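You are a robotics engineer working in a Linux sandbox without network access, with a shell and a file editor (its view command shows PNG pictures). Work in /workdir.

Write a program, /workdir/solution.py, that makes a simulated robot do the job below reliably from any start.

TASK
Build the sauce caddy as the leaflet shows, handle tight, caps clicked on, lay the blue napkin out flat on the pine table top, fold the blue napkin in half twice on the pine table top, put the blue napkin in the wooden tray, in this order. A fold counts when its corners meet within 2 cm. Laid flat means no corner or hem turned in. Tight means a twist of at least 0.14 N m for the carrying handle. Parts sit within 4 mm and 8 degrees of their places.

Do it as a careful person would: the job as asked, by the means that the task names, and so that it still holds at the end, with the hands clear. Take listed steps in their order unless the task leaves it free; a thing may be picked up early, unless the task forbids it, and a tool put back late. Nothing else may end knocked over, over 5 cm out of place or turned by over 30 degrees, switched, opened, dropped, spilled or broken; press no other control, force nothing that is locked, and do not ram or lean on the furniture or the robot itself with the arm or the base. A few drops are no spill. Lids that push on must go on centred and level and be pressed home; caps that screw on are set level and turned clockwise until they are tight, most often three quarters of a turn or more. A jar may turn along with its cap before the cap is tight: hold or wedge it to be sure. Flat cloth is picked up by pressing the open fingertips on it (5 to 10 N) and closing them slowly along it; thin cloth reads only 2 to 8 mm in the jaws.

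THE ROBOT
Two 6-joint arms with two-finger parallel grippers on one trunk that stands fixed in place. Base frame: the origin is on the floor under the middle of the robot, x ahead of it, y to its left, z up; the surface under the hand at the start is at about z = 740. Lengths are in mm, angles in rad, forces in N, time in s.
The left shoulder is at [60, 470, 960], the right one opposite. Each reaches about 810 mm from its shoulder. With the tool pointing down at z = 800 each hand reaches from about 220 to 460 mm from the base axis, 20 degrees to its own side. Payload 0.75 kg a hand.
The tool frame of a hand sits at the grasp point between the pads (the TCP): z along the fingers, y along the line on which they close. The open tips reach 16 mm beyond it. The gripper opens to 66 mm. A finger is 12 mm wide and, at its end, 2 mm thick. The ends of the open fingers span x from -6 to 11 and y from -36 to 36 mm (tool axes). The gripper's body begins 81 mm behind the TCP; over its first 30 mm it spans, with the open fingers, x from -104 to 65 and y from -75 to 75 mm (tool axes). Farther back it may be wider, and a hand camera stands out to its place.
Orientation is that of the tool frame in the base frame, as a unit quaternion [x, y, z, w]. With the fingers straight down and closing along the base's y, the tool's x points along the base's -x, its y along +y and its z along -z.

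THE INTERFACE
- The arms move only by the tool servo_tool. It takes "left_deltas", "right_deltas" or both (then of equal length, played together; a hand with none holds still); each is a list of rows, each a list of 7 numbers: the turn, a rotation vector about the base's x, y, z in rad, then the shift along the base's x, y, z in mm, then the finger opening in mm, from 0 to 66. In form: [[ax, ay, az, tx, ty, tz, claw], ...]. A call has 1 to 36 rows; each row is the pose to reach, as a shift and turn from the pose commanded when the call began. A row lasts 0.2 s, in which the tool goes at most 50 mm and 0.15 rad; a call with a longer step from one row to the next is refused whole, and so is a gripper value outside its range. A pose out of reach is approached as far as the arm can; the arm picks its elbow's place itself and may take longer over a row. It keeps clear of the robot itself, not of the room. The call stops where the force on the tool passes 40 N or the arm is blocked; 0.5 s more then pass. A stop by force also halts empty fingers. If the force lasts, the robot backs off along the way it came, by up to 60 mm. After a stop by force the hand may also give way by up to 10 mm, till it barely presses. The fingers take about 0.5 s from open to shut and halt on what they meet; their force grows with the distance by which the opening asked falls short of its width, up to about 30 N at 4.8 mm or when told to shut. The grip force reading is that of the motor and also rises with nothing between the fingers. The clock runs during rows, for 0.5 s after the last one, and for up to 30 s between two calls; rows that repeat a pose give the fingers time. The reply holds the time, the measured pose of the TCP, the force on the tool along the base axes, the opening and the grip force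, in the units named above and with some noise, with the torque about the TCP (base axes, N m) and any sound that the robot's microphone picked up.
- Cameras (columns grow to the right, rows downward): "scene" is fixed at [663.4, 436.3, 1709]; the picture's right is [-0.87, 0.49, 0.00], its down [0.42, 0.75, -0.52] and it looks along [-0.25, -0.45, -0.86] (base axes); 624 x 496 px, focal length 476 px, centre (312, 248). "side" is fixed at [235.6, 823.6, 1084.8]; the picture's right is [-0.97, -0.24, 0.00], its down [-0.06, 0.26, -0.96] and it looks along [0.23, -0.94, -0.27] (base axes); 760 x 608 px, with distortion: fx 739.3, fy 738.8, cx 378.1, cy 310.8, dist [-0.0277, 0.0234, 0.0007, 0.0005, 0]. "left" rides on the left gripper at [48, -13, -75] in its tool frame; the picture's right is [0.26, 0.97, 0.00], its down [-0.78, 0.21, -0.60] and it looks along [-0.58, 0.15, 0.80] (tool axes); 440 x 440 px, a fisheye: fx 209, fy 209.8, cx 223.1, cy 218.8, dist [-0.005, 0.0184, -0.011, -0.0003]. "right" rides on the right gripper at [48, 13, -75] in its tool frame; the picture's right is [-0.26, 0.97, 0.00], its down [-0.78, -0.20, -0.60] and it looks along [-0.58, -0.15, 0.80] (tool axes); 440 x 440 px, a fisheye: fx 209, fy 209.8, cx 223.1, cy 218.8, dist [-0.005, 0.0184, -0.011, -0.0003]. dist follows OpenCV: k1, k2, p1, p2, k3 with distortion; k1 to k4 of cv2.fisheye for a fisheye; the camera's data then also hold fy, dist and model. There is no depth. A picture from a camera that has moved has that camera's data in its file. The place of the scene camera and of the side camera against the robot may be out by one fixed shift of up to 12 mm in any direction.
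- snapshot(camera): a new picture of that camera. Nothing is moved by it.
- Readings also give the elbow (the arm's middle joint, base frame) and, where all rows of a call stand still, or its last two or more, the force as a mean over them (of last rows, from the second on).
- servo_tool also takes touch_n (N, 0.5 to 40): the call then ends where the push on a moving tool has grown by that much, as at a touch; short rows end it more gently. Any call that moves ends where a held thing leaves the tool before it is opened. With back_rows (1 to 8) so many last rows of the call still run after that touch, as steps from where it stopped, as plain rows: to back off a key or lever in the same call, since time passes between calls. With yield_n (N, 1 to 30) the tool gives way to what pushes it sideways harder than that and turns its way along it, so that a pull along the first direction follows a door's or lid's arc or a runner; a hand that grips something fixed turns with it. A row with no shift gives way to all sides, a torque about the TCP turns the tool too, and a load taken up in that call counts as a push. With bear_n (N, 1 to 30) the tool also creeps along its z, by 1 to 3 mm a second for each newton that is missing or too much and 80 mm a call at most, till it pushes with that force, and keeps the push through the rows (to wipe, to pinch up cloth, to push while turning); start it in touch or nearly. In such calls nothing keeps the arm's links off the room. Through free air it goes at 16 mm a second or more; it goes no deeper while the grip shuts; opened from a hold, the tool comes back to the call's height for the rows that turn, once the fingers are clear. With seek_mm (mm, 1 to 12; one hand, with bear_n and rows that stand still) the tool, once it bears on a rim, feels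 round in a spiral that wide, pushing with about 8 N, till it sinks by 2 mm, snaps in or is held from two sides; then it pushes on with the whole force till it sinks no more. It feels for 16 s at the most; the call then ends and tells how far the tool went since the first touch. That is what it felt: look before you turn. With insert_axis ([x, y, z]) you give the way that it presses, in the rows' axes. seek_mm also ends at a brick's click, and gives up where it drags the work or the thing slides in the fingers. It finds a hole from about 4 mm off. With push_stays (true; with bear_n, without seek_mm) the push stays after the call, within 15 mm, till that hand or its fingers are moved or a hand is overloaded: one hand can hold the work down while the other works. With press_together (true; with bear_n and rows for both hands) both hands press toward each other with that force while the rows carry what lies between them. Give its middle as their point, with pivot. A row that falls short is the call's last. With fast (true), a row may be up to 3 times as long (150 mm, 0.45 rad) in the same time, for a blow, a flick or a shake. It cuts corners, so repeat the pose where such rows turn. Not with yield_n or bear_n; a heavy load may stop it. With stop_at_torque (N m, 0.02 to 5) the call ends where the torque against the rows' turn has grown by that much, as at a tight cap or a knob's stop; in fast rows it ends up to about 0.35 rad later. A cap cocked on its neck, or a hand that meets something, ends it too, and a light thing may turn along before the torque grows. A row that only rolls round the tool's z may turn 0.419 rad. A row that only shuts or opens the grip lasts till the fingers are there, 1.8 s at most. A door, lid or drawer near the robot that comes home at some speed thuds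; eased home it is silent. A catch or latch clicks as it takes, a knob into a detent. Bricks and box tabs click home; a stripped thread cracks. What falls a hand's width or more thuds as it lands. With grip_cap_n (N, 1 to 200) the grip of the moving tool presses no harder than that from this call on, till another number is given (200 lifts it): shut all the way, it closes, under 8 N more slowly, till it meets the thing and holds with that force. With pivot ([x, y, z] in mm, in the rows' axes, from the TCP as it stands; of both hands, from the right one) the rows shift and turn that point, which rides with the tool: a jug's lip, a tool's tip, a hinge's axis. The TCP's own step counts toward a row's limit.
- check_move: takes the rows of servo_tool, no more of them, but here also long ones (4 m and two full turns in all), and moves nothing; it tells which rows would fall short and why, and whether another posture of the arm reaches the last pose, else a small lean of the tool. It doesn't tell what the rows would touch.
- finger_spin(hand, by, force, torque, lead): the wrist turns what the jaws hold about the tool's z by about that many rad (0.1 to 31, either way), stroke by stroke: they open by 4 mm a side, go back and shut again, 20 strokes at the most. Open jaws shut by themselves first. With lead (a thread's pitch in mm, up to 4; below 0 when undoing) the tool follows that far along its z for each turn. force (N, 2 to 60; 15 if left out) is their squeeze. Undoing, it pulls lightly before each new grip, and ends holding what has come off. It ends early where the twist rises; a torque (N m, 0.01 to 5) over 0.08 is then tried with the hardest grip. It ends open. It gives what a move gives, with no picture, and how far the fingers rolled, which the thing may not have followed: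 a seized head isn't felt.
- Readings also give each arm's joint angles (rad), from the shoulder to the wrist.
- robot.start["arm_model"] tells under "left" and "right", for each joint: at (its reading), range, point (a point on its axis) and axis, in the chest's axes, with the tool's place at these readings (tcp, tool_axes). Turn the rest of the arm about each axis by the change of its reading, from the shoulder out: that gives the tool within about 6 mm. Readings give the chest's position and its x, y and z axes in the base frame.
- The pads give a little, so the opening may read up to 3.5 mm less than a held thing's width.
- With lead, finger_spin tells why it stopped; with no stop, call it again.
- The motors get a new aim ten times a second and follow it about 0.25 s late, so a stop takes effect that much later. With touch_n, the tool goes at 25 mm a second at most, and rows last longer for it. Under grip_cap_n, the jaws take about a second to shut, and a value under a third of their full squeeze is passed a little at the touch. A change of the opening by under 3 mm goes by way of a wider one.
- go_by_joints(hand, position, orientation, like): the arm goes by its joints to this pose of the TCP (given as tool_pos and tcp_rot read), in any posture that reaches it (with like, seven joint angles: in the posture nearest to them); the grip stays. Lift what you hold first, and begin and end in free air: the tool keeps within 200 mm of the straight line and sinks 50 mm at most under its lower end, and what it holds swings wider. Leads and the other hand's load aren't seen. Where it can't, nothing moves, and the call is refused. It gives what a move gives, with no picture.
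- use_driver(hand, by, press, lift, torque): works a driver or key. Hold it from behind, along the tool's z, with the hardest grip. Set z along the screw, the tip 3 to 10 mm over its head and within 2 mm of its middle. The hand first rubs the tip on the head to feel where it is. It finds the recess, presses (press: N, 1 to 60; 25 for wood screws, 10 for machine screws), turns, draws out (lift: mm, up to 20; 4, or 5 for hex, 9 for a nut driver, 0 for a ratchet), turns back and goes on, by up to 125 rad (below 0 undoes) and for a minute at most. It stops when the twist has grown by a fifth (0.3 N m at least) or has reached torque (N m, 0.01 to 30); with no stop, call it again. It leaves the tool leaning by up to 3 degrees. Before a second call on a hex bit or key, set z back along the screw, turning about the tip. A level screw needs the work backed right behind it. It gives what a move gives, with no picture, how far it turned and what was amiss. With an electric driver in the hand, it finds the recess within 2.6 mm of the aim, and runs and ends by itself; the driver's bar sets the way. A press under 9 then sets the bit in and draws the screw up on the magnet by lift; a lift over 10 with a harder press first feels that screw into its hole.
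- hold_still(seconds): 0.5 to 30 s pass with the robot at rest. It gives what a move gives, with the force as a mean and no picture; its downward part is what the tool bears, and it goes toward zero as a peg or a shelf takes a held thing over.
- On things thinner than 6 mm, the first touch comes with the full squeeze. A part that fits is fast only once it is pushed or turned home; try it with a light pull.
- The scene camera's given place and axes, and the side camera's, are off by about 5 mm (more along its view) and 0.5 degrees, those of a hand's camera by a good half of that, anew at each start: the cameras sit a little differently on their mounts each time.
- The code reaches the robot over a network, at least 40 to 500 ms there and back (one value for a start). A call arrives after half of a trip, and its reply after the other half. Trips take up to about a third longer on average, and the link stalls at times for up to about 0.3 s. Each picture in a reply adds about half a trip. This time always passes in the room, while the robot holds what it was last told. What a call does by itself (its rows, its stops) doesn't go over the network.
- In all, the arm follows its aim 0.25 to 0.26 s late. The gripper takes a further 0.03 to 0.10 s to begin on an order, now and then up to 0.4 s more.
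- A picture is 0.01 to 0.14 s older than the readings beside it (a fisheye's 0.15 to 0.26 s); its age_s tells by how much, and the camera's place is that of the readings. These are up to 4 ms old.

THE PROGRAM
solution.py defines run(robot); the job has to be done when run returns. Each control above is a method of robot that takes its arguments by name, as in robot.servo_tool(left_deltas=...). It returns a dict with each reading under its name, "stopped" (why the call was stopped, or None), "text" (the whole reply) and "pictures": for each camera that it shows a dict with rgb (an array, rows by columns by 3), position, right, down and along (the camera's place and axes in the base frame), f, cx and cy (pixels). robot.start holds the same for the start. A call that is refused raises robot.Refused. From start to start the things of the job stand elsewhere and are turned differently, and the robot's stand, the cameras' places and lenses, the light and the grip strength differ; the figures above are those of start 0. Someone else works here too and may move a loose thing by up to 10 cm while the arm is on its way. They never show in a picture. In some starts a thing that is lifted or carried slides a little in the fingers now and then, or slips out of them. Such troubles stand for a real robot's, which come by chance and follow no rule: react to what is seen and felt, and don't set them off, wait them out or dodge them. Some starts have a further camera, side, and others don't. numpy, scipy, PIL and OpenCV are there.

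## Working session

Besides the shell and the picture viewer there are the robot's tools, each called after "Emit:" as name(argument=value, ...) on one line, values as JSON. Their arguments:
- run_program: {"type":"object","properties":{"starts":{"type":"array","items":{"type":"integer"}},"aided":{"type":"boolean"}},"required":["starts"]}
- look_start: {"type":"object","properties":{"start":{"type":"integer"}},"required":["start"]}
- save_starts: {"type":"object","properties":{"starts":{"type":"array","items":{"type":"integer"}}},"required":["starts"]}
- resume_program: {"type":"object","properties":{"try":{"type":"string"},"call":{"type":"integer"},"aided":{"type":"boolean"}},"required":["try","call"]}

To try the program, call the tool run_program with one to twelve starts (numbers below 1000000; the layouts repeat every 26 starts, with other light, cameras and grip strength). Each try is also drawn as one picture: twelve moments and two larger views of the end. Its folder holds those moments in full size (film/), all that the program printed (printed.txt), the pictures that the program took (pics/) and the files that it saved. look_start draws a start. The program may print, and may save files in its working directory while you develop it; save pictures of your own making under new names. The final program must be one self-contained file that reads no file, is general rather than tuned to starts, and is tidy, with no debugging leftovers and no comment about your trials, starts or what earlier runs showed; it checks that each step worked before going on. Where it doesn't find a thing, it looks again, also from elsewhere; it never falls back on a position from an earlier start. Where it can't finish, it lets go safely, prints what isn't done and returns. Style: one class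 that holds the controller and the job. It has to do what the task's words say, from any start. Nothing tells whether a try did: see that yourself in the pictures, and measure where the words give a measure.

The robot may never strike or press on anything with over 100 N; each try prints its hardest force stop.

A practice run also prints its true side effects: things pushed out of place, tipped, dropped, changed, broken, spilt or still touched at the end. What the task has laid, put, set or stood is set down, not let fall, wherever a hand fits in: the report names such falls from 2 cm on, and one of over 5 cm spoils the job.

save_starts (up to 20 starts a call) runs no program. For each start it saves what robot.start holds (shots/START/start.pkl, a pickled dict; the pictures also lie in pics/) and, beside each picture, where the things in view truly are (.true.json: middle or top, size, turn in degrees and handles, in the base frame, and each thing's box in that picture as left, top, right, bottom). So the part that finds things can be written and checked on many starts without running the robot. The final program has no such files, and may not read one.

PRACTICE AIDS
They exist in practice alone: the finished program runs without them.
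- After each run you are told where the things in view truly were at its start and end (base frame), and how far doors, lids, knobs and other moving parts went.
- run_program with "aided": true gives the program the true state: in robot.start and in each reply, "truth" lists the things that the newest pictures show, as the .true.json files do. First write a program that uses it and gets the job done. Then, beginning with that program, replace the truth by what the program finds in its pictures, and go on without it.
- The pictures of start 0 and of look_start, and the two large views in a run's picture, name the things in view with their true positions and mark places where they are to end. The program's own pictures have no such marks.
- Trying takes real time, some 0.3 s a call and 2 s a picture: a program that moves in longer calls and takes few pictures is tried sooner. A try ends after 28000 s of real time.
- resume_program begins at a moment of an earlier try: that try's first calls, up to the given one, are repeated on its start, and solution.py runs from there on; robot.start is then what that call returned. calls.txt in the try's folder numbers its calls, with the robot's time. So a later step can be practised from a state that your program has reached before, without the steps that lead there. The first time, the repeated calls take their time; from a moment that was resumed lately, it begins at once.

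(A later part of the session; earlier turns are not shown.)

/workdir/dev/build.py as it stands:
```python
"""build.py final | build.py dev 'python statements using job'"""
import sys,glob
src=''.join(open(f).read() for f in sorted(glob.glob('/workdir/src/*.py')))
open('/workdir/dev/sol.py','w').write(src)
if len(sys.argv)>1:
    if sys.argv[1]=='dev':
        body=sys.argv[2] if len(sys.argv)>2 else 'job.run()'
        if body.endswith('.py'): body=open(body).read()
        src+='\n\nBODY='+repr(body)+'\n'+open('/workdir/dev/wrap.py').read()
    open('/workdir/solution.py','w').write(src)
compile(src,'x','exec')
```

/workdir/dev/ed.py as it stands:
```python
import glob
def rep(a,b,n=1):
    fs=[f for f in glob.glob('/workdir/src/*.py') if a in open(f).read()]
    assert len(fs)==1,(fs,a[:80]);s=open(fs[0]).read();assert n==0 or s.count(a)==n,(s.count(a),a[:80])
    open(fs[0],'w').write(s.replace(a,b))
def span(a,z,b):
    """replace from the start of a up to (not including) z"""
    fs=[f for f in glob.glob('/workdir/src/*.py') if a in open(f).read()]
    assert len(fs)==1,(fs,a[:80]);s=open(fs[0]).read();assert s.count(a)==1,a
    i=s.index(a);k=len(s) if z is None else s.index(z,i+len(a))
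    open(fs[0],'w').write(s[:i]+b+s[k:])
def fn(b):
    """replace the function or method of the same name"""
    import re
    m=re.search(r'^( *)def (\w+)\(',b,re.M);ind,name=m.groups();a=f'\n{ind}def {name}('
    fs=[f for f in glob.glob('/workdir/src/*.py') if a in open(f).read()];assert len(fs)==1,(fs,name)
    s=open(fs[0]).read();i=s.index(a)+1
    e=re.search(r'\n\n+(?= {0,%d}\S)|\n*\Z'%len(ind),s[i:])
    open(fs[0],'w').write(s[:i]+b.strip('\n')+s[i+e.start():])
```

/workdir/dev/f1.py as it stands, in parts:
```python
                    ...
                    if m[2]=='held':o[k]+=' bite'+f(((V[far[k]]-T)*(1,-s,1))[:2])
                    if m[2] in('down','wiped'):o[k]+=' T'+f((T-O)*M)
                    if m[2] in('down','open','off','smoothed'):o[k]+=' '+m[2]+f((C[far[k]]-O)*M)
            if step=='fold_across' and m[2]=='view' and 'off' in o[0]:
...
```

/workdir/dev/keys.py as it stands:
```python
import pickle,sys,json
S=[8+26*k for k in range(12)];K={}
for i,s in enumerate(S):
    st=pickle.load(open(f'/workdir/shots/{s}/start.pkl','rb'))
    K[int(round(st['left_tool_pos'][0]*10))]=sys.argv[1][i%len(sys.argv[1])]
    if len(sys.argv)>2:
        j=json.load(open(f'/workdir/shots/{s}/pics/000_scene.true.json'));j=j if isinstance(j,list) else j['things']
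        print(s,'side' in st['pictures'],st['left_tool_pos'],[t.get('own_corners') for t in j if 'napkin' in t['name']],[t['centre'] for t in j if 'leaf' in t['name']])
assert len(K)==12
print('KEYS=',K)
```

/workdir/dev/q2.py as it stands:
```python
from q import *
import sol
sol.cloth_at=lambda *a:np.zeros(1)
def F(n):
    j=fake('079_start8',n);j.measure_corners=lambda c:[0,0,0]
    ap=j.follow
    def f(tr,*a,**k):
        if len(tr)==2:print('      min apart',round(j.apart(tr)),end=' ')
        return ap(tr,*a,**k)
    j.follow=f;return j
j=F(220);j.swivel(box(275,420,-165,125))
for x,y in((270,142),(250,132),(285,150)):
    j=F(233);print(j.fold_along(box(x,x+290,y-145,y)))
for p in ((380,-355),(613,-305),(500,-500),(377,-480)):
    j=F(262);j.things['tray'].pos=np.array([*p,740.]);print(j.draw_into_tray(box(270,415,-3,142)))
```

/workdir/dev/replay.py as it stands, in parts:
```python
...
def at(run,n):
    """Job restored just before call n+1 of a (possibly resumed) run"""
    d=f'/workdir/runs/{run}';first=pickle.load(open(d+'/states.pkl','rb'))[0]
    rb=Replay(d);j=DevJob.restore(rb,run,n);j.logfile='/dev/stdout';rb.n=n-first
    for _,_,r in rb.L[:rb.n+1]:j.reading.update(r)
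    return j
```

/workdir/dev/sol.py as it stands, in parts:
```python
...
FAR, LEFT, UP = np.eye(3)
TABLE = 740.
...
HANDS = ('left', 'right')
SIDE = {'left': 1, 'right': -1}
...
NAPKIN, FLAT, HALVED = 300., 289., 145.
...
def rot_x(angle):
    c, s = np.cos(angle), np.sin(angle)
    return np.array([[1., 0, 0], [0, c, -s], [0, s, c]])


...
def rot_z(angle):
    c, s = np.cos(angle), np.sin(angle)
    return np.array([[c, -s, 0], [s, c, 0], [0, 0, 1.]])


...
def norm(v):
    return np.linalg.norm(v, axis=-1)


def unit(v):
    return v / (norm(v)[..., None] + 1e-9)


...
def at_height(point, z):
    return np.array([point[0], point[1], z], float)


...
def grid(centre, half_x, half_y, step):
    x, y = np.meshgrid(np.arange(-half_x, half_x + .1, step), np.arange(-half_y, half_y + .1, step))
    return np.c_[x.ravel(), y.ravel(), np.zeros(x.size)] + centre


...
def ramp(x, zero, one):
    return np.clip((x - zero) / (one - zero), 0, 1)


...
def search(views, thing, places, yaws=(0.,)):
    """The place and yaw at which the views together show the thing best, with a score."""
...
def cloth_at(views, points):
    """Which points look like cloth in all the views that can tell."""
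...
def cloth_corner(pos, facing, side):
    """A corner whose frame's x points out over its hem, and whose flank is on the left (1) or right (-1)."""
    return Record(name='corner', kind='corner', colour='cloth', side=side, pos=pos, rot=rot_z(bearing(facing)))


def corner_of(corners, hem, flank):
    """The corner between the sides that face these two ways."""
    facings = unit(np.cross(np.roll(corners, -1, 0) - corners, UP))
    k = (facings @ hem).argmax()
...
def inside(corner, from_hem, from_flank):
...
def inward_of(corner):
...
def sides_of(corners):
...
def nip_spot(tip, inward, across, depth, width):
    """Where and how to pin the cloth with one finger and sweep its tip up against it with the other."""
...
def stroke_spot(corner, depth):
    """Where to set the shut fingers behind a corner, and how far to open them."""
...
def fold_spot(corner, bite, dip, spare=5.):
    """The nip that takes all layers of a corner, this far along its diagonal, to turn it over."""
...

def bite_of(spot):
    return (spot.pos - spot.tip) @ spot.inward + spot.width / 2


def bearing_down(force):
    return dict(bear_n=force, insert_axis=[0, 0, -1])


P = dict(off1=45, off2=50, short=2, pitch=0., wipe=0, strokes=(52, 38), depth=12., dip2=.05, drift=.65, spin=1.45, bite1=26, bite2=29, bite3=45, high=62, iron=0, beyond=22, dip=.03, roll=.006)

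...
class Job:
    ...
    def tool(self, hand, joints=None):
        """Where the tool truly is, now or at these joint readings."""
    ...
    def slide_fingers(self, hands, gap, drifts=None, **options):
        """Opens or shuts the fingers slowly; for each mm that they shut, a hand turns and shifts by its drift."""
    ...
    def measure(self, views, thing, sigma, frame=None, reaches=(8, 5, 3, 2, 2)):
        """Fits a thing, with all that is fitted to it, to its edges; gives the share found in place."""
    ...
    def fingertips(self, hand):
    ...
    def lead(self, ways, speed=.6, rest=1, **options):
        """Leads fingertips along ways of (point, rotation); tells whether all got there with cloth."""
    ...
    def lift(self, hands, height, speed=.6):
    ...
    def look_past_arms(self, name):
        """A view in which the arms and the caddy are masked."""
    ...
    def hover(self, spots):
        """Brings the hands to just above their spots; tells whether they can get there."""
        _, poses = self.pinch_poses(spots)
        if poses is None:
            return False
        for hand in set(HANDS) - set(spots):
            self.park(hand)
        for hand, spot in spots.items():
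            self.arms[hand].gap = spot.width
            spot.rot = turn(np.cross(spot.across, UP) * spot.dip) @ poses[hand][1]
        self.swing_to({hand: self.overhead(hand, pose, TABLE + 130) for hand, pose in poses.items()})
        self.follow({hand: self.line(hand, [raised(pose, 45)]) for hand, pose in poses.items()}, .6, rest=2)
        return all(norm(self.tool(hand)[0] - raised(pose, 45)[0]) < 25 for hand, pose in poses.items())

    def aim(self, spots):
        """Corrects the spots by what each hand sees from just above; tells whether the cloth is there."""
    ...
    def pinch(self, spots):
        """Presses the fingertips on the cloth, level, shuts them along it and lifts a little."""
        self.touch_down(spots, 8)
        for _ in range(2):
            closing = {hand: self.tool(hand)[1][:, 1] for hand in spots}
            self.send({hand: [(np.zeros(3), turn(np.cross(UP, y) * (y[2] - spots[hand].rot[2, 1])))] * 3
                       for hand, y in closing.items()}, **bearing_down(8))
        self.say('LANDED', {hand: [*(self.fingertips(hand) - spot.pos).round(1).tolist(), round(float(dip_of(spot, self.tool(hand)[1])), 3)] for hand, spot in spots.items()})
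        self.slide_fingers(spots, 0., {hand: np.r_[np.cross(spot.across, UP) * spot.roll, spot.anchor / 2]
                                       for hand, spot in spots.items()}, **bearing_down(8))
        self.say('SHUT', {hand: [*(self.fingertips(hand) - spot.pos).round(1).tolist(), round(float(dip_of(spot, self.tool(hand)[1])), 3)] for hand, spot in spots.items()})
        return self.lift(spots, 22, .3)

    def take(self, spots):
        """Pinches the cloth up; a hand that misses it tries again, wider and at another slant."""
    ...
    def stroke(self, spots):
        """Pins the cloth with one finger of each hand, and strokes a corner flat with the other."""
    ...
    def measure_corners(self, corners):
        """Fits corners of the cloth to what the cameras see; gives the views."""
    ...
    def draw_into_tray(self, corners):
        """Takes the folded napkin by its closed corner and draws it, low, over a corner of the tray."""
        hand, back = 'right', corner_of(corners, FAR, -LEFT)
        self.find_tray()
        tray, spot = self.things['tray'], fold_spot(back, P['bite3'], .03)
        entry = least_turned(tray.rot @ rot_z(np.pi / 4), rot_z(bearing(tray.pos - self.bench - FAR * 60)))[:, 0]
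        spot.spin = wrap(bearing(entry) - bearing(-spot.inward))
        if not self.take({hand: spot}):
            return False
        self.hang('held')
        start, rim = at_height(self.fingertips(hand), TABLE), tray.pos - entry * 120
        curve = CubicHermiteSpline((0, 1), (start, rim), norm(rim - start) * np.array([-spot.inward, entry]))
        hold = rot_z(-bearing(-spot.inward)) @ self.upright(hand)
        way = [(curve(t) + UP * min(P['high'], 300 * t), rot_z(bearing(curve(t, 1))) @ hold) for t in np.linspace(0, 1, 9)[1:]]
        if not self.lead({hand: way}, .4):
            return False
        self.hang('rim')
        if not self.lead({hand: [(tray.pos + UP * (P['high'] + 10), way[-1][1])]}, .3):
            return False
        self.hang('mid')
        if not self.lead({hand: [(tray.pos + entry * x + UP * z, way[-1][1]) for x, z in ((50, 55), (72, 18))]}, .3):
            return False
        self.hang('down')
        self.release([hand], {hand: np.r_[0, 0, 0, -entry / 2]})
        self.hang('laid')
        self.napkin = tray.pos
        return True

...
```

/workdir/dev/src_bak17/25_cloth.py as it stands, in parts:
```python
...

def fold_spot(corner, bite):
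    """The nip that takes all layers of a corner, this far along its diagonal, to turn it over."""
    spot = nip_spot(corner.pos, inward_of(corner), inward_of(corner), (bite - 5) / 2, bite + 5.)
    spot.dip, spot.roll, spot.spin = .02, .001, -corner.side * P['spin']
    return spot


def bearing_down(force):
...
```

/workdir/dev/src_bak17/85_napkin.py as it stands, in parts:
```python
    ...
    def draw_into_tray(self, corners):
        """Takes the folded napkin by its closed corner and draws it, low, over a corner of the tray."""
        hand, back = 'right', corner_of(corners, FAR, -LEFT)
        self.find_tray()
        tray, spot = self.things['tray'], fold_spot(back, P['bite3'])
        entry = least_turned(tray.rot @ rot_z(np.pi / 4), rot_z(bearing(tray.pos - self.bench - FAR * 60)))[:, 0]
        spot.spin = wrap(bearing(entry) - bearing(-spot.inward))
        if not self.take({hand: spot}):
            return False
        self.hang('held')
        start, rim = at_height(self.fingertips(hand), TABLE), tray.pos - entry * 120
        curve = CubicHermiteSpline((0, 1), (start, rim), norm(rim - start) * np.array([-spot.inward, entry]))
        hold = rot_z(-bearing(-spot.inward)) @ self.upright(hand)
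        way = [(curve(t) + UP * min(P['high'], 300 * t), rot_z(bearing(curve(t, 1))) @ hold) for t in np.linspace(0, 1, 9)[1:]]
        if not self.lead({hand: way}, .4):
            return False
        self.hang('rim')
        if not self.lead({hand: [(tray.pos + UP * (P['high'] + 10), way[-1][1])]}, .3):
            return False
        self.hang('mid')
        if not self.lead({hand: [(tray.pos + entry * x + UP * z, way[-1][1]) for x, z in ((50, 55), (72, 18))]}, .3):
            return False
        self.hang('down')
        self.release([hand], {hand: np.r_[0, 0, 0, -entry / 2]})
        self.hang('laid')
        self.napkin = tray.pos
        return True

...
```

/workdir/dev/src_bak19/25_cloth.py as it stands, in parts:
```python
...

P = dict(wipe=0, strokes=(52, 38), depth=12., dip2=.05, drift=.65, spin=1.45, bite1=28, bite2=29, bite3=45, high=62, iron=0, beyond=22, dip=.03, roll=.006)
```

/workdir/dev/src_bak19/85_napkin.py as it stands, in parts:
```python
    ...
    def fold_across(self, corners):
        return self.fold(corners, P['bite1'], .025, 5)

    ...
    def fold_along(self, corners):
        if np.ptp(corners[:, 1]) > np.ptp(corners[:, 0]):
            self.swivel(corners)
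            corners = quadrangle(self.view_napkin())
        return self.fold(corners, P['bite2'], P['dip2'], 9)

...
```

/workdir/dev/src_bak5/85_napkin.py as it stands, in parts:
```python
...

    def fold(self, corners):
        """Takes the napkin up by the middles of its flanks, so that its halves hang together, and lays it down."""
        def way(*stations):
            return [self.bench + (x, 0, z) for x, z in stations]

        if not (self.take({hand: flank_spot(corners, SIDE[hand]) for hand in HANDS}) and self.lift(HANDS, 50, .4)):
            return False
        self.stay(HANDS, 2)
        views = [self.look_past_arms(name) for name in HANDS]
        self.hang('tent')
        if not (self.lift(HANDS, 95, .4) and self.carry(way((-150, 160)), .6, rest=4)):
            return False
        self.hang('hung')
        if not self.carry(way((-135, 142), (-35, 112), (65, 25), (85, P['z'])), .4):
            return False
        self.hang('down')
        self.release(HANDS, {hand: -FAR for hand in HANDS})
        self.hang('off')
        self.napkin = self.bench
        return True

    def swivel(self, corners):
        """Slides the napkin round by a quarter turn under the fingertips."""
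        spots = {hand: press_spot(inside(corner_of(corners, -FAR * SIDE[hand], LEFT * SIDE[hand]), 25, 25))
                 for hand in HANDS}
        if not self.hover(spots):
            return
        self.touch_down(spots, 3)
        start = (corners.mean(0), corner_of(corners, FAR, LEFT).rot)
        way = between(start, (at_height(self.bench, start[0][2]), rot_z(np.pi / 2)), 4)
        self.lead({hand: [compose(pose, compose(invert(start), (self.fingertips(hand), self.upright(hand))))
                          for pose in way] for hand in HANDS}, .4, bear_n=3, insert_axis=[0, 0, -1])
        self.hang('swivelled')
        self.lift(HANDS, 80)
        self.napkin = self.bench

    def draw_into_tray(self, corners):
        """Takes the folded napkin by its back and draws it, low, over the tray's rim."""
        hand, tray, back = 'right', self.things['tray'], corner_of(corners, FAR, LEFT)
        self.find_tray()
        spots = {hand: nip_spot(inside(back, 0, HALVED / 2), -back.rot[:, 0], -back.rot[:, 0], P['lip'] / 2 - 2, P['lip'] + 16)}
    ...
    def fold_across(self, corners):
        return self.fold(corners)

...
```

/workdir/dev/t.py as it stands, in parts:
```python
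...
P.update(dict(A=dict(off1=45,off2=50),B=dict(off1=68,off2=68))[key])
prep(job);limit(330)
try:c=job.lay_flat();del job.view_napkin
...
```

```bash
cd /workdir/dev; cat > pe.py <<'EOF'
"""placement error split: target meas - true, reached - target, true tip - est tips"""
import sys,glob,re,numpy as np
f=lambda a:'(%s)'%','.join('%3d'%x for x in np.round(a))
R=[]
for r in sys.argv[1:]:
 for d in sorted(glob.glob(f'/workdir/runs/{int(r):03d}_start*'),key=lambda d:int(d.split('start')[1])):
    step='';M=[]
    for l in open(d+'/log.txt'):
        if m:=re.search(r'STEP (\w+)',l):
            step=m[1];ix=np.argsort(C[:,0]);near=sorted(ix[:2],key=lambda i:-C[i,1]);far=sorted(ix[2:],key=lambda i:-C[i,1]);V=C;M=[]
        elif m:=re.search(r'measure corner \[(.*?)\].*share (\S+)',l):M.append((np.array(m[1].split(),float),m[2]))
        elif m:=re.search(r'^(\d+) .*(?:HANG|NAP) (\w+) (\[\[.*?\]\])',l):
            C=np.array(eval(m[3]),float);t=re.search(r'tips \[(.*?)\] \[(.*?)\].* g (.*)',l)
            if step=='fold_across' and m[2]=='up':U=C;TU=[np.array(t[k+1].split(),float) for k in(0,1)]
            if step=='fold_across' and m[2]=='held':H=C;TH=[np.array(t[k+1].split(),float) for k in(0,1)]
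            if step=='fold_across' and m[2]=='down':
                for k,s in enumerate((-1,1)):
                    T=np.array(t[k+1].split(),float);S=np.array([1,s,1]);loop=C[far[k],2]-T[2]<3
                    row=[(M[k][0]-U[near[k]])*S,(M[k+2][0]-U[near[k]])*S,(C[near[k]]-U[near[k]])*S,(T-M[k+2][0])*S,(H[far[k]]-TH[k])*S,(U[far[k]]-TU[k])*S,(C[far[k]]-T)*S]
                    R.append(row);print(d[15:17],d[23:].ljust(3),'LR'[k],'m1',f(row[0][:2]),M[k][1],'m2',f(row[1]),M[k+2][1],'moved',f(row[2][:2]),'reach',f(row[3][:2]),'tip-T',f(row[4][:2]),f(row[5][:2]),f(row[6]))
R=np.array(R);print(R.mean(0).round(1).tolist());print(R.std(0).round(1).tolist())
EOF
python3 pe.py 90 91
```

```text
90 8   L m1 (  2,-11) 0.66 m2 (  2,-10,  1) 0.64 moved (  0,  0) reach ( 20, 19) tip-T ( -7, -6) ( -1, -7) (  1, -5, 14)
90 8   R m1 ( -4, -8) 0.73 m2 ( -2, -9,-17) 0.74 moved (  0,  0) reach ( 16, 20) tip-T ( -9, -7) (  1,-10) (  4, -8, 15)
90 34  L m1 (  2, -2) 0.84 m2 (  2, -2,  1) 0.51 moved ( -5, -1) reach ( 18, 19) tip-T (  2,  2) (  0,  4) ( -3,  4,  4)
90 34  R m1 (  1, -4) 0.92 m2 (  2, -4, -2) 0.90 moved (  3, -3) reach ( 16, 24) tip-T (  0, -2) (  1, -1) (  1, -1, 11)
90 60  L m1 ( -1, -3) 0.81 m2 ( -2, -3,  1) 0.80 moved ( -2,  1) reach ( 18, 17) tip-T (  4,  4) (  1,  8) ( -3,  6, 11)
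90 60  R m1 (  0,-11) 0.60 m2 ( -1, -7,  1) 0.62 moved ( -1,  0) reach ( 19, 16) tip-T (  1, -4) (  4, -5) (  3, -3, 20)
90 86  L m1 (  4, -1) 0.94 m2 (  4, -1,  1) 0.93 moved ( -2,  0) reach ( 16, 22) tip-T ( -3,  1) ( -4,  3) ( -5,  3, -1)
90 86  R m1 (  4, -4) 0.85 m2 (  5, -3, -3) 0.83 moved ( -5, -2) reach ( 19, 20) tip-T ( -1,  2) ( -1,  3) ( -4,  3,  8)
90 112 L m1 (  0, -6) 0.81 m2 (  1, -7, -7) 0.78 moved ( -1, -2) reach ( 14, 21) tip-T ( -7, -5) (  0, -7) (  2, -4, -3)
90 112 R m1 (  0, -8) 0.47 m2 (  2, -1, -6) 0.59 moved ( -4,  2) reach ( 23, 11) tip-T ( -1,  0) ( -1,  2) ( -3,  2,  8)
90 138 L m1 (  3, -3) 0.85 m2 (  2, -4,  0) 0.83 moved ( -4, -1) reach ( 17, 18) tip-T (  3,  5) (  0,  7) ( -3,  6, 20)
90 138 R m1 (  1, -6) 0.86 m2 (  2, -5,  1) 0.81 moved (  1,  0) reach ( 17, 20) tip-T ( -1, -3) (  0, -3) (  0, -1, 21)
90 164 L m1 (  4,  0) 0.80 m2 ( -6, -3,  1) 0.74 moved (-17, -2) reach ( 19, 15) tip-T (  2,  4) ( -2,  6) ( -4,  5, -1)
90 164 R m1 (  2, -6) 0.81 m2 (  5, -1,  1) 0.77 moved (  7, -1) reach ( 18, 18) tip-T ( -4, -2) (  0, -5) (  1, -3,  3)
90 190 L m1 (  0, -1) 0.93 m2 (  1, -1, -1) 0.80 moved (  6,  0) reach ( 15, 19) tip-T (  0,  0) ( -1,  2) ( -2,  2,  0)
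90 190 R m1 ( -2, -2) 0.89 m2 ( -1, -2,  1) 0.81 moved ( -5,  1) reach ( 19, 15) tip-T ( -1, -1) (  1, -1) (  0,  0, -1)
90 216 L m1 (  2, -5) 0.88 m2 (  3, -6,  1) 0.81 moved (  0,  2) reach ( 20, 18) tip-T (  5, -1) (  6,  6) (  3,  8, -5)
90 216 R m1 (  0,  0) 0.82 m2 (  0,  0, -5) 0.72 moved ( -4,  1) reach ( 18, 20) tip-T ( -3, -5) (  1, -5) (  0, -3, -1)
90 242 L m1 (  2,  2) 0.92 m2 (  2,  2,  1) 0.91 moved (  1,  1) reach ( 20, 17) tip-T ( -1, -2) ( -1, -2) ( -2, -1, 18)
90 242 R m1 (  1, -3) 0.88 m2 (  2, -3,  1) 0.89 moved ( -3, -3) reach ( 18, 19) tip-T ( -1,  0) (  1,  1) ( -1,  2, -2)
90 268 L m1 ( -7,-10) 0.75 m2 ( -9,-11,  1) 0.74 moved (-10, -4) reach ( 19, 18) tip-T ( -1,  4) ( -1,  4) ( -2,  4, -1)
90 268 R m1 ( -2,  0) 0.89 m2 ( -1,  1, -5) 0.85 moved (  2,  5) reach ( 17, 18) tip-T ( -2, -3) ( -1, -2) ( -3, -2,  0)
90 294 L m1 ( -4,-10) 0.76 m2 ( -4,-10,  1) 0.62 moved (-10,  4) reach ( 18, 19) tip-T ( -6, -4) (  0, -7) (  2, -5, 14)
90 294 R m1 ( -1, -7) 0.56 m2 ( -2, -7, -9) 0.53 moved ( -2, -1) reach ( 19, 19) tip-T ( -5, -4) ( -1, -4) (  0, -3,  5)
91 34  L m1 (  2, -1) 0.82 m2 (  2, -2, -1) 0.63 moved (  1, -2) reach ( 17, 21) tip-T ( -7, -6) (  0, -7) (  4, -5, 12)
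91 34  R m1 ( -2, -2) 0.92 m2 ( -2, -3, -6) 0.88 moved ( -5,  1) reach ( 19, 20) tip-T (  2,  1) (  1,  1) ( -2,  3, -2)
91 60  L m1 (  1, -6) 0.79 m2 (  0, -6, -2) 0.79 moved ( -3,  0) reach ( 20, 18) tip-T (  3,  3) (  1,  5) ( -1,  5,  4)
91 60  R m1 (  0, -3) 0.84 m2 (  2, -3, -3) 0.79 moved (  8, -3) reach ( 14, 24) tip-T (  3, -1) (  2, -1) (  1, -2, -1)
91 86  L m1 (  1, -4) 0.93 m2 (  1, -4, -6) 0.91 moved (  2,  0) reach ( 19, 19) tip-T ( -3,  1) ( -3,  1) ( -5,  2,  1)
91 86  R m1 ( -1, -8) 0.92 m2 (  1, -8,-10) 0.84 moved (-10,  7) reach ( 18, 20) tip-T ( -4, -1) ( -1, -1) ( -2,  0,  0)
91 112 L m1 ( -1, -3) 0.87 m2 ( -2, -2,-10) 0.80 moved ( -4, -1) reach ( 20, 16) tip-T (  0,  2) ( -2,  3) ( -4,  2, -2)
91 112 R m1 ( -6, -4) 0.78 m2 ( -6, -4,  1) 0.80 moved ( -2,  0) reach ( 18, 17) tip-T (  0,  2) ( -1,  2) ( -4,  3,  0)
91 164 L m1 ( -1, -1) 0.80 m2 (  0, -2, -8) 0.82 moved (  2,  2) reach ( 20, 19) tip-T ( -5, -4) ( -1, -3) (  0, -2, 19)
91 164 R m1 (  2, -5) 0.80 m2 (  2, -4,  1) 0.77 moved (-15,  7) reach ( 16, 21) tip-T ( -3, -2) (  0, -2) ( -1, -1, -1)
91 190 L m1 (  0, -1) 0.84 m2 (  1, -2,  2) 0.52 moved (  1,  0) reach ( 21, 18) tip-T (  7,  5) (  0, 10) ( -6, 10, 20)
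91 190 R m1 ( -1, -6) 0.87 m2 ( -1, -6,  1) 0.77 moved ( -5, -1) reach ( 16, 20) tip-T (  0,  0) (  1,  1) ( -3,  2, -1)
91 242 L m1 (  0,  2) 0.93 m2 (  2,  1,  1) 0.90 moved ( 16,  2) reach ( 19, 22) tip-T ( -4, -3) ( -1, -4) (  1, -4, 11)
91 242 R m1 (  0,-10) 0.73 m2 ( -1,-10,  1) 0.70 moved (-21, -7) reach ( 16, 23) tip-T ( -4, -1) (  0, -2) ( -1,  1,  0)
91 268 L m1 (  4, -6) 0.75 m2 (  4, -5,  1) 0.78 moved ( -4, -1) reach ( 18, 15) tip-T (  2,  7) ( -1,  8) ( -4,  7,  7)
91 268 R m1 (  0, -3) 0.64 m2 (  0, -2,  1) 0.77 moved ( -5, -1) reach ( 18, 18) tip-T (-10,-11) (  0,-15) (  6,-13, 13)
91 294 L m1 (  1,  0) 0.81 m2 (  1, -1, -5) 0.62 moved ( -1,  1) reach ( 18, 23) tip-T ( -5, -2) ( -1, -2) ( -1,  0, -1)
91 294 R m1 (  1, -4) 0.89 m2 (  2, -4, -7) 0.87 moved (  4, -5) reach ( 19, 23) tip-T ( -4, -3) ( -1, -3) ( -1, -1,  0)
[[0.2, -4.1, -2.1], [0.3, -3.9, -2.1], [-2.3, -0.1, -0.7], [18.0, 19.0, 6.3], [-1.6, -1.0, 3.8], [-0.1, -0.5, 4.5], [-1.0, 0.3, 5.6]]
[[2.4, 3.4, 4.3], [2.7, 3.2, 4.3], [6.5, 2.7, 2.6], [1.8, 2.6, 1.0], [3.7, 3.6, 7.8], [1.6, 5.2, 7.9], [2.7, 4.4, 7.9]]
```

```bash
cd /workdir/dev; for s in 242 164 112 86; do grep -A40 "STEP fold_across" ../runs/091_start$s/log.txt | grep -E "AIM|LANDED|SHUT" | head -4 | cut -c1-130;  grep -B6 "STEP fold_across" ../runs/091_start$s/log.txt | grep -E "NAP|FLAW" | tail -2| cut -c1-150; done; grep -n "corner" ../src/20_vision.py ../src/10_geometry.py ../src/60_seeing.py | head; sed -n '/^def adjust/,/^def /p' ../src/20_vision.py | head -50
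```

```text
164 t393 AIM left [6.2 2.2 0. ] -5.7 dip 0.03 33.0 11.5
165 t393 AIM right [-4.1  1.2  0. ] 3.9 dip 0.03 33.0 11.5
172 t407 LANDED {'left': [3.1, -1.1, 0.6, 0.029], 'right': [2.0, 0.3, 2.0, 0.027]}
173 t410 SHUT {'left': [-0.9, -10.6, 1.5, 0.056], 'right': [0.2, 8.9, 2.3, 0.042]}
157 t382 NAP view [[574, -158, 741], [297, -190, 741], [270, 97, 741], [558, 129, 745]] open 97 751.0 []
161 t386 NAP view [[574, -158, 741], [297, -190, 741], [270, 97, 741], [558, 129, 745]] open 97 751.0 []
172 t355 AIM left [-3.1  2.7  0. ] 0.0 dip 0.03 33.0 11.5
173 t355 AIM right [-3.6  0.4  0. ] 2.9 dip 0.03 33.0 11.5
180 t364 LANDED {'left': [2.5, -1.6, -0.5, 0.031], 'right': [8.1, 4.6, 2.3, 0.031]}
181 t372 SHUT {'left': [-2.2, -9.5, -0.0, 0.053], 'right': [5.6, 12.5, 2.3, 0.053]}
165 t348 NAP view [[562, -135, 741], [281, -160, 741], [255, 128, 750], [541, 149, 750]] open 97 750.0 []
169 t350 NAP view [[562, -135, 741], [281, -160, 741], [255, 128, 750], [541, 149, 750]] open 97 750.0 []
157 t353 AIM left [-0.2  0.5  0. ] -0.2 dip 0.03 33.0 11.5
158 t353 AIM right [ 2.4 -9.8  0. ] -8.7 dip 0.03 33.0 11.5
163 t362 LANDED {'left': [4.5, -3.8, 1.0, 0.026], 'right': [-0.2, 0.8, 0.6, 0.025]}
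164 t365 SHUT {'left': [-0.6, -12.4, 1.7, 0.057], 'right': [-3.8, 7.4, 0.9, 0.056]}
150 t344 NAP view [[565, -153, 741], [286, -159, 741], [270, 124, 754], [562, 138, 741]] open 98 754.0 []
154 t347 NAP view [[565, -153, 741], [286, -159, 741], [270, 124, 754], [562, 138, 741]] open 98 754.0 []
166 t375 AIM left [-0.7  2.9  0. ] -1.6 dip 0.03 33.0 11.5
167 t375 AIM right [ 2.6 -1.9  0. ] -3.2 dip 0.03 33.0 11.5
173 t386 LANDED {'left': [2.9, 0.4, 0.3, 0.025], 'right': [1.0, 0.5, 1.2, 0.027]}
174 t394 SHUT {'left': [-2.4, -7.2, 0.7, 0.05], 'right': [-2.5, 6.9, 1.4, 0.05]}
159 t365 NAP view [[574, -158, 741], [287, -164, 752], [282, 122, 748], [569, 125, 741]] open 97 752.0 []
163 t368 NAP view [[574, -158, 741], [287, -164, 752], [282, 122, 748], [569, 125, 741]] open 97 752.0 []
../src/20_vision.py:267:    if thing.kind == 'corner':
def adjust(sightings, blocks, noise, rounds=4):
    """Robust least squares: fits the blocks of unknowns to the sightings."""
    sigma = np.concatenate([block.sigma for block in blocks])
    ends = np.cumsum([len(block.sigma) for block in blocks])
    columns = {id(b): np.arange(end - len(b.sigma), end) for b, end in zip(blocks, ends)}
    frames = {id(frame): frame for s in sightings for frame in (s.view, s.thing)}
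    for tolerance in np.geomspace(2 * noise, .7 * noise, rounds):
        moves = {key: sensitivity(frame, columns, len(sigma)) for key, frame in frames.items()}
        normal = np.diag(sigma ** -2.)
        gradient = np.concatenate([block.value for block in blocks]) / sigma ** 2
        for s in sightings:
            error = misfit(s)
            pull = np.stack([misfit(s, step) - error for step in np.eye(3) * .01], 1) / .01
            points = s.points @ s.thing.rot.T + s.thing.pos
            rows = np.c_[np.cross(points - s.thing.pos, pull), pull,
                         -np.cross(points - s.view.pos, pull), -pull]
            weighted = rows.T / (1 + (error / tolerance) ** 2) ** 2 / noise ** 2
            chain = np.vstack([moves[id(s.thing)], moves[id(s.view)]])
            normal += chain.T @ (weighted @ rows) @ chain
            gradient += chain.T @ (weighted @ error)
        step = np.linalg.solve(normal, gradient)
        for block in blocks:
            block.value -= step[columns[id(block)]]
    for frame in frames.values():
        frame.pos, frame.rot = frame.pose()
```

```bash
cd /workdir/dev; cp src_bak19/*.py ../src/; python3 build.py; sed -n 262,275p ../src/20_vision.py; cat > am.py <<'EOF'
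from replay import *
import re
R=[]
for d in sorted(glob.glob(f'/workdir/runs/090_start*')):
    lines=open(d+'/log.txt').readlines();step=''
    for l in lines:
        if m:=re.search(r'STEP (\w+)',l):step=m[1];seen=set()
        elif m:=re.search(r'NAP \w+ (\[\[.*?\]\])',l):C=np.array(eval(m[1]),float)
        elif (m:=re.search(r'^(\d+) .*AIM (\w+) \[(.*?)\]',l)) and step==sys.argv[1] and m[2] not in seen:
            h=m[2];seen.add(h)
            if step=='fold_along' and h=='right':continue
            j=at(d.split('/')[-1],int(m[1])-1);j.logfile='/dev/null';v=j.look_past_arms(h)
            T=C[norm(C-j.fingertips(h)).argmin()];ix=np.argsort(C[:,0]);fw=C[ix[2:]].mean(0)-C[ix[:2]].mean(0)
            c=cloth_corner(at_height(T,TABLE+2)+(3,-3,0),fw,SIDE[h]);sp=fold_spot(c,28,0);j.robot.n-=1;j.aim({h:sp})
            sh=j.measure([v],c,[0,0,.06,25,25,0],reaches=(25,14,8,5))
            S=np.array([1,SIDE[h],1]);R.append([(c.pos-T)*S,(sp.tip-T)*S])
            print(d[23:],h,R[-1][0].round(),round(sh,2),'aim',R[-1][1].round())
R=np.array(R);print(R.mean(0),R.std(0))
EOF
python3 am.py fold_across | tail -30; python3 am.py fold_along
```

```text
            edge = edge[:, edge[0, :, 2] + thing.pos[2] > TABLE + BOX['caddy'][2] + 2]
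        if thing.kind == 'handle':
            knob = edge[0, :, 2] > 113
            return [(*edge[:, knob], 'brown'), (*edge[:, ~knob], None)]
        return [(*edge, None if thing.kind == 'salt' else thing.colour + ' tint')]
    if thing.kind == 'corner':
        hem, flank = np.array([1., 0, 0]), np.array([0., thing.side, 0])
        return [(np.outer(np.linspace(-12, -length, 20), along), np.tile(along, (20, 1)),
                 np.tile(outward, (20, 1)), thing.colour)
                for along, outward, length in ((flank, hem, 90), (hem, flank, 70))]
    edge = box_outline(BOX[thing.kind], eye)
    if thing.kind == 'table':
        edge = edge[:, edge[2, :, 0] < .5]
    found = [(*edge, thing.colour)]Traceback (most recent call last):
  File "/workdir/dev/am.py", line 14, in <module>
    c=cloth_corner(at_height(T,TABLE+2)+(3,-3,0),fw,SIDE[h]);sp=fold_spot(c,28,0);j.robot.n-=1;j.aim({h:sp})
                                                                                               ~~~~~^^^^^^^^
  File "/workdir/dev/sol.py", line 1929, in aim
    self.say('AIM', hand, shift.round(1), round(shift @ spot.inward, 1), 'dip', round(spot.rot[2, 1] * np.sign(spot.rot[:, 1] @ spot.across), 2), spot.width, spot.depth)
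                                                                                      ^^^^^^^^
AttributeError: 'types.SimpleNamespace' object has no attribute 'rot'
Traceback (most recent call last):
  File "/workdir/dev/am.py", line 14, in <module>
    c=cloth_corner(at_height(T,TABLE+2)+(3,-3,0),fw,SIDE[h]);sp=fold_spot(c,28,0);j.robot.n-=1;j.aim({h:sp})
                                                                                               ~~~~~^^^^^^^^
  File "/workdir/dev/sol.py", line 1929, in aim
    self.say('AIM', hand, shift.round(1), round(shift @ spot.inward, 1), 'dip', round(spot.rot[2, 1] * np.sign(spot.rot[:, 1] @ spot.across), 2), spot.width, spot.depth)
                                                                                      ^^^^^^^^
AttributeError: 'types.SimpleNamespace' object has no attribute 'rot'
```

```bash
cd /workdir/dev; sed -i 's/j.robot.n-=1;/j.robot.n-=1;sp.rot=np.eye(3);/' am.py; python3 am.py fold_across | tail -30 | paste - - ; python3 am.py fold_along | paste - -
```

```text
112 left [5. 1. 1.] 0.78 aim [2. 0. 1.]	112 right [2. 1. 1.] 0.82 aim [1. 0. 1.]
138 left [ 4.  6. -9.] 0.76 aim [ 3.  3. -9.]	138 right [ 4.  2. -1.] 0.73 aim [-0. -0. -1.]
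164 left [1. 1. 1.] 0.7 aim [0. 1. 1.]	164 right [5. 0. 1.] 0.76 aim [ 2. -0.  1.]
190 left [ 3. -1.  1.] 0.58 aim [ 2. -3.  1.]	190 right [ 2. -2.  1.] 0.76 aim [ 1. -2.  1.]
216 left [4. 5. 1.] 0.67 aim [1. 2. 1.]	216 right [ 2. -5.  1.] 0.47 aim [-1. -3.  1.]
242 left [  7.   2. -11.] 0.58 aim [  4.  -1. -11.]	242 right [3. 2. 1.] 0.86 aim [1. 1. 1.]
268 left [3. 4. 1.] 0.83 aim [1. 3. 1.]	268 right [-1. -5.  1.] 0.83 aim [ 1. -4.  1.]
294 left [ 2.  3. -3.] 0.34 aim [ 1.  1. -3.]	294 right [8. 6. 1.] 0.67 aim [4. 1. 1.]
294 left [ 9. -0.  1.] 0.17 aim [ 7. -5.  1.]	294 right [17.  8.  1.] 0.53 aim [ 7. -1.  1.]
34 left [14. 10.  1.] 0.55 aim [5. 5. 1.]	34 right [-0.  1.  1.] 0.68 aim [-2.  0.  1.]
60 left [ 3.  6. -5.] 0.68 aim [-1.  3. -5.]	60 right [-1. -0. -2.] 0.82 aim [-1.  0. -2.]
8 left [ 2.  2. -4.] 0.82 aim [ 2.  1. -4.]	8 right [6. 2. 1.] 0.48 aim [ 4. -1.  1.]
86 left [ 6. -1.  1.] 0.42 aim [2. 0. 1.]	86 right [ 4.  1. -1.] 0.85 aim [ 3.  1. -1.]
[[ 4.42  1.97 -0.69]	 [ 1.76  0.07 -0.69]] [[4.02 3.45 3.18]
 [2.19 2.3  3.18]]	
112 left [12. -3. -2.] 0.22 aim [ 9. 16. -2.]	138 left [ 5.  5. -9.] 0.74 aim [ 4.  4. -9.]
164 left [ 15.  11. -12.] 0.81 aim [ 16.  12. -12.]	190 left [19.  2. -6.] 0.25 aim [12.  6. -6.]
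216 left [ 17.  16. -17.] 0.56 aim [  8.  10. -17.]	242 left [7. 1. 1.] 0.61 aim [ 2. -1.  1.]
268 left [  8.  11. -10.] 0.68 aim [  3.   4. -10.]	294 left [ 19.   5. -24.] 0.5 aim [ 11.  -2. -24.]
34 left [17. 11. -5.] 0.82 aim [17. 11. -5.]	60 left [ 9.  7. -5.] 0.81 aim [ 7.  5. -5.]
8 left [ 6.  8. -3.] 0.74 aim [ 1.  2. -3.]	86 left [ 19.  -4. -17.] 0.1 aim [ 18.  14. -17.]
[[12.75  5.88 -9.08]	 [ 8.92  6.79 -9.08]] [[5.24 5.85 7.01]
 [5.58 5.53 7.01]]	
```

```bash
cd /workdir/dev; cat > e.py <<'EOF'
from ed import *
fn('''
def fold_spot(corner, bite):
    """The nip that takes all layers of a corner, this far along its diagonal, to turn it over."""
    spot = nip_spot(corner.pos, inward_of(corner), inward_of(corner), (bite - 5) / 2, bite + 5.)
    spot.dip, spot.roll, spot.spin = .027, .001, -corner.side * P['spin']
    return spot
''')
span("def bite_of(spot):","def bearing_down","")
rep("fold_spot(back, P['bite3'], .03)","fold_spot(back, P['bite3'])")
rep('''        self.slide_fingers(spots, 0., {hand: np.r_[np.cross(spot.across, UP)''','''        for hand, spot in spots.items():
            spot.pin = self.fingertips(hand) + spot.across * spot.width / 2
        self.slide_fingers(spots, 0., {hand: np.r_[np.cross(spot.across, UP)''')
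fn('''
    def fold(self, corners):
        """Takes the far corners up and turns them over onto the near ones."""
        def ways(*stations):
            ends = {hand: inside(targets[hand], *inset) for hand, inset in insets.items()}
            if doubled:
                ends['right'] = ends['left'] + unit(targets['right'].pos - targets['left'].pos) * span
            return {hand: [(at_height(start + (ends[hand] - start) * share, TABLE + z),
                            rot_x(-SIDE[hand] * .25 * doubled * ramp(z, -5, 50))
                            @ rot_z(spots[hand].spin * min(1, 1.2 * share)) @ spots[hand].rot)
                           for share, z in stations] for hand, start in starts.items()}

        moving = {hand: corner_of(corners, FAR, LEFT * SIDE[hand]) for hand in HANDS}
        targets = {hand: corner_of(corners, -FAR, LEFT * SIDE[hand]) for hand in HANDS}
        doubled = sides_of(corners).min() < 200
        spots = {hand: fold_spot(corner, P['bite2'] if doubled else P['bite1']) for hand, corner in moving.items()}
        if doubled:
            spots['left'].dip, spots['left'].roll = P['dip2'], P['roll2']
            spots['left'].upright, spots['right'].upright = 5., .5
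        if not self.take(spots):
            return False
        self.hang('held')
        self.say('TILT', [spot.rot[2, 0].round(2) for spot in spots.values()])
        starts, span = {hand: self.fingertips(hand) for hand in HANDS}, self.span()
        insets = {hand: abs((spot.pin - spot.tip) @ moving[hand].rot)[:2] + P['slack'] for hand, spot in spots.items()}
        self.say('INSETS', [inset.round() for inset in insets.values()])
        if not self.lead(ways((.08, 50), (.27, 95), (.54, 118)), .4, rest=2):
            return False
        self.hang('up')
        views = self.measure_corners(targets.values())
        behind = at_height((self.fingertips('left') + self.fingertips('right')) / 2 + FAR * 67, TABLE + 10)
        if doubled and cloth_at(views[1:], grid(behind, 20, 80, 4)).sum() > 8:
            self.say('LOST')
        if not self.lead(ways((.72, 106), (.87, 80), (.95, 56)), .35, rest=2):
            return False
        self.measure_corners(targets.values())
        if not self.lead(ways((1, P['drop'] + 3 * doubled)), .3, rest=2):
            return False
        self.hang('down')
        self.slide_fingers(HANDS, 30.)
        self.hang('open')
        self.lead({hand: [(self.fingertips(hand) - inward_of(target) * way + UP * z, self.tool(hand)[1])
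                          for way, z in ((25, 0), (35, 60))] for hand, target in targets.items()}, .3)
        self.hang('wiped')
        for hands in ([['right'], ['left']] if doubled else [HANDS]):
            if self.stroke({hand: stroke_spot(targets[hand], 46) for hand in hands}):
                self.lift(hands, 80)
        self.hang('off')
        self.napkin = corners.mean(0) - FAR * HALVED / 2
        return True
''')
rep("self.fold(corners, P['bite1'], .025, 5)","self.fold(corners)")
rep("self.fold(corners, P['bite2'], P['dip2'], 9)","self.fold(corners)")
rep("P = dict(wipe=0, strokes=(52, 38),","P = dict(slack=(18, 7), drop=28, roll2=.004,")
rep("bite2=29","bite2=31")
EOF
python3 e.py; sed -i '1s/.*/P.update(dict(A=dict(drop=26,slack=(17,7),dip2=.06,roll2=.004),B=dict(drop=38,slack=(22,10),dip2=.08,roll2=.001))[key])/' body; sed -i 's/limit(330)/limit(440)/' body
(python3 keys.py AB; cat x2.py body) > t.py; python3 build.py dev t.py; python3 q2.py 2>&1 | cut -c1-200 | sed -n 1,11p; sed -i "s/if m\[2\] in('down','open','off','smoothed')/if m[2] in('down','open','wiped','off','smoothed')/; s/if m\[2\] in('down','wiped'):/if m[2]=='down':/" f1.py
```

```text
      min apart 93       min apart 93       min apart 95 swivelled [542. 108. 741.] [303.  33. 741.] [ 0.1  -0.07 -0.99] [ 0.    0.03 -1.  ] apart 97.0 clear [array([30.]), array([31.])]
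      min apart 97       min apart 44       min apart 45       min apart 28 held [540. 113. 766.] [537.  23. 763.] [-0.01 -0.26 -0.97] [ 0.43  0.5  -0.75] apart 30.0 clear [array([54.]), array([39.])]
      min apart 30 up [409. 114. 849.] [414.  18. 853.] [-0.06 -0.36 -0.93] [-0.09  0.79 -0.6 ] apart 41.0 clear [array([119.]), array([116.])]
      min apart 41       min apart 35 down [312. 106. 774.] [309.  19. 772.] [-0.12 -0.25 -0.96] [-0.41  0.61 -0.67] apart 32.0 clear [array([62.]), array([44.])]
open [312. 106. 774.] [309.  19. 772.] [-0.12 -0.25 -0.96] [-0.41  0.61 -0.67] apart 32.0 clear [array([62.]), array([44.])]
      min apart 32 wiped [287. 131. 840.] [284.  -5. 842.] [-0.11 -0.26 -0.96] [-0.4   0.62 -0.67] apart 82.0 clear [array([93.]), array([106.])]
pinned [ 284.  605. 1040.] [302.  34. 741.] [ 0.03 -0.01 -1.  ] [-0.01 -0.01 -1.  ] apart 465.0 clear [array([215.]), array([31.])]
pinned [303. 114. 741.] [ 284. -605. 1030.] [-0.03  0.03 -1.  ] [ 0.02  0.03 -1.  ] apart 586.0 clear [array([31.]), array([197.])]
off [281. 136. 829.] [ 284. -605. 1030.] [-0.01  0.02 -1.  ] [ 0.02  0.03 -1.  ] apart 550.0 clear [array([85.]), array([197.])]
True
      min apart 44       min apart 45       min apart 28 held [518. 105. 766.] [518.  13. 763.] [-0.01 -0.26 -0.97] [ 0.43  0.5  -0.75] apart 30.0 clear [array([54.]), array([39.])]
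```

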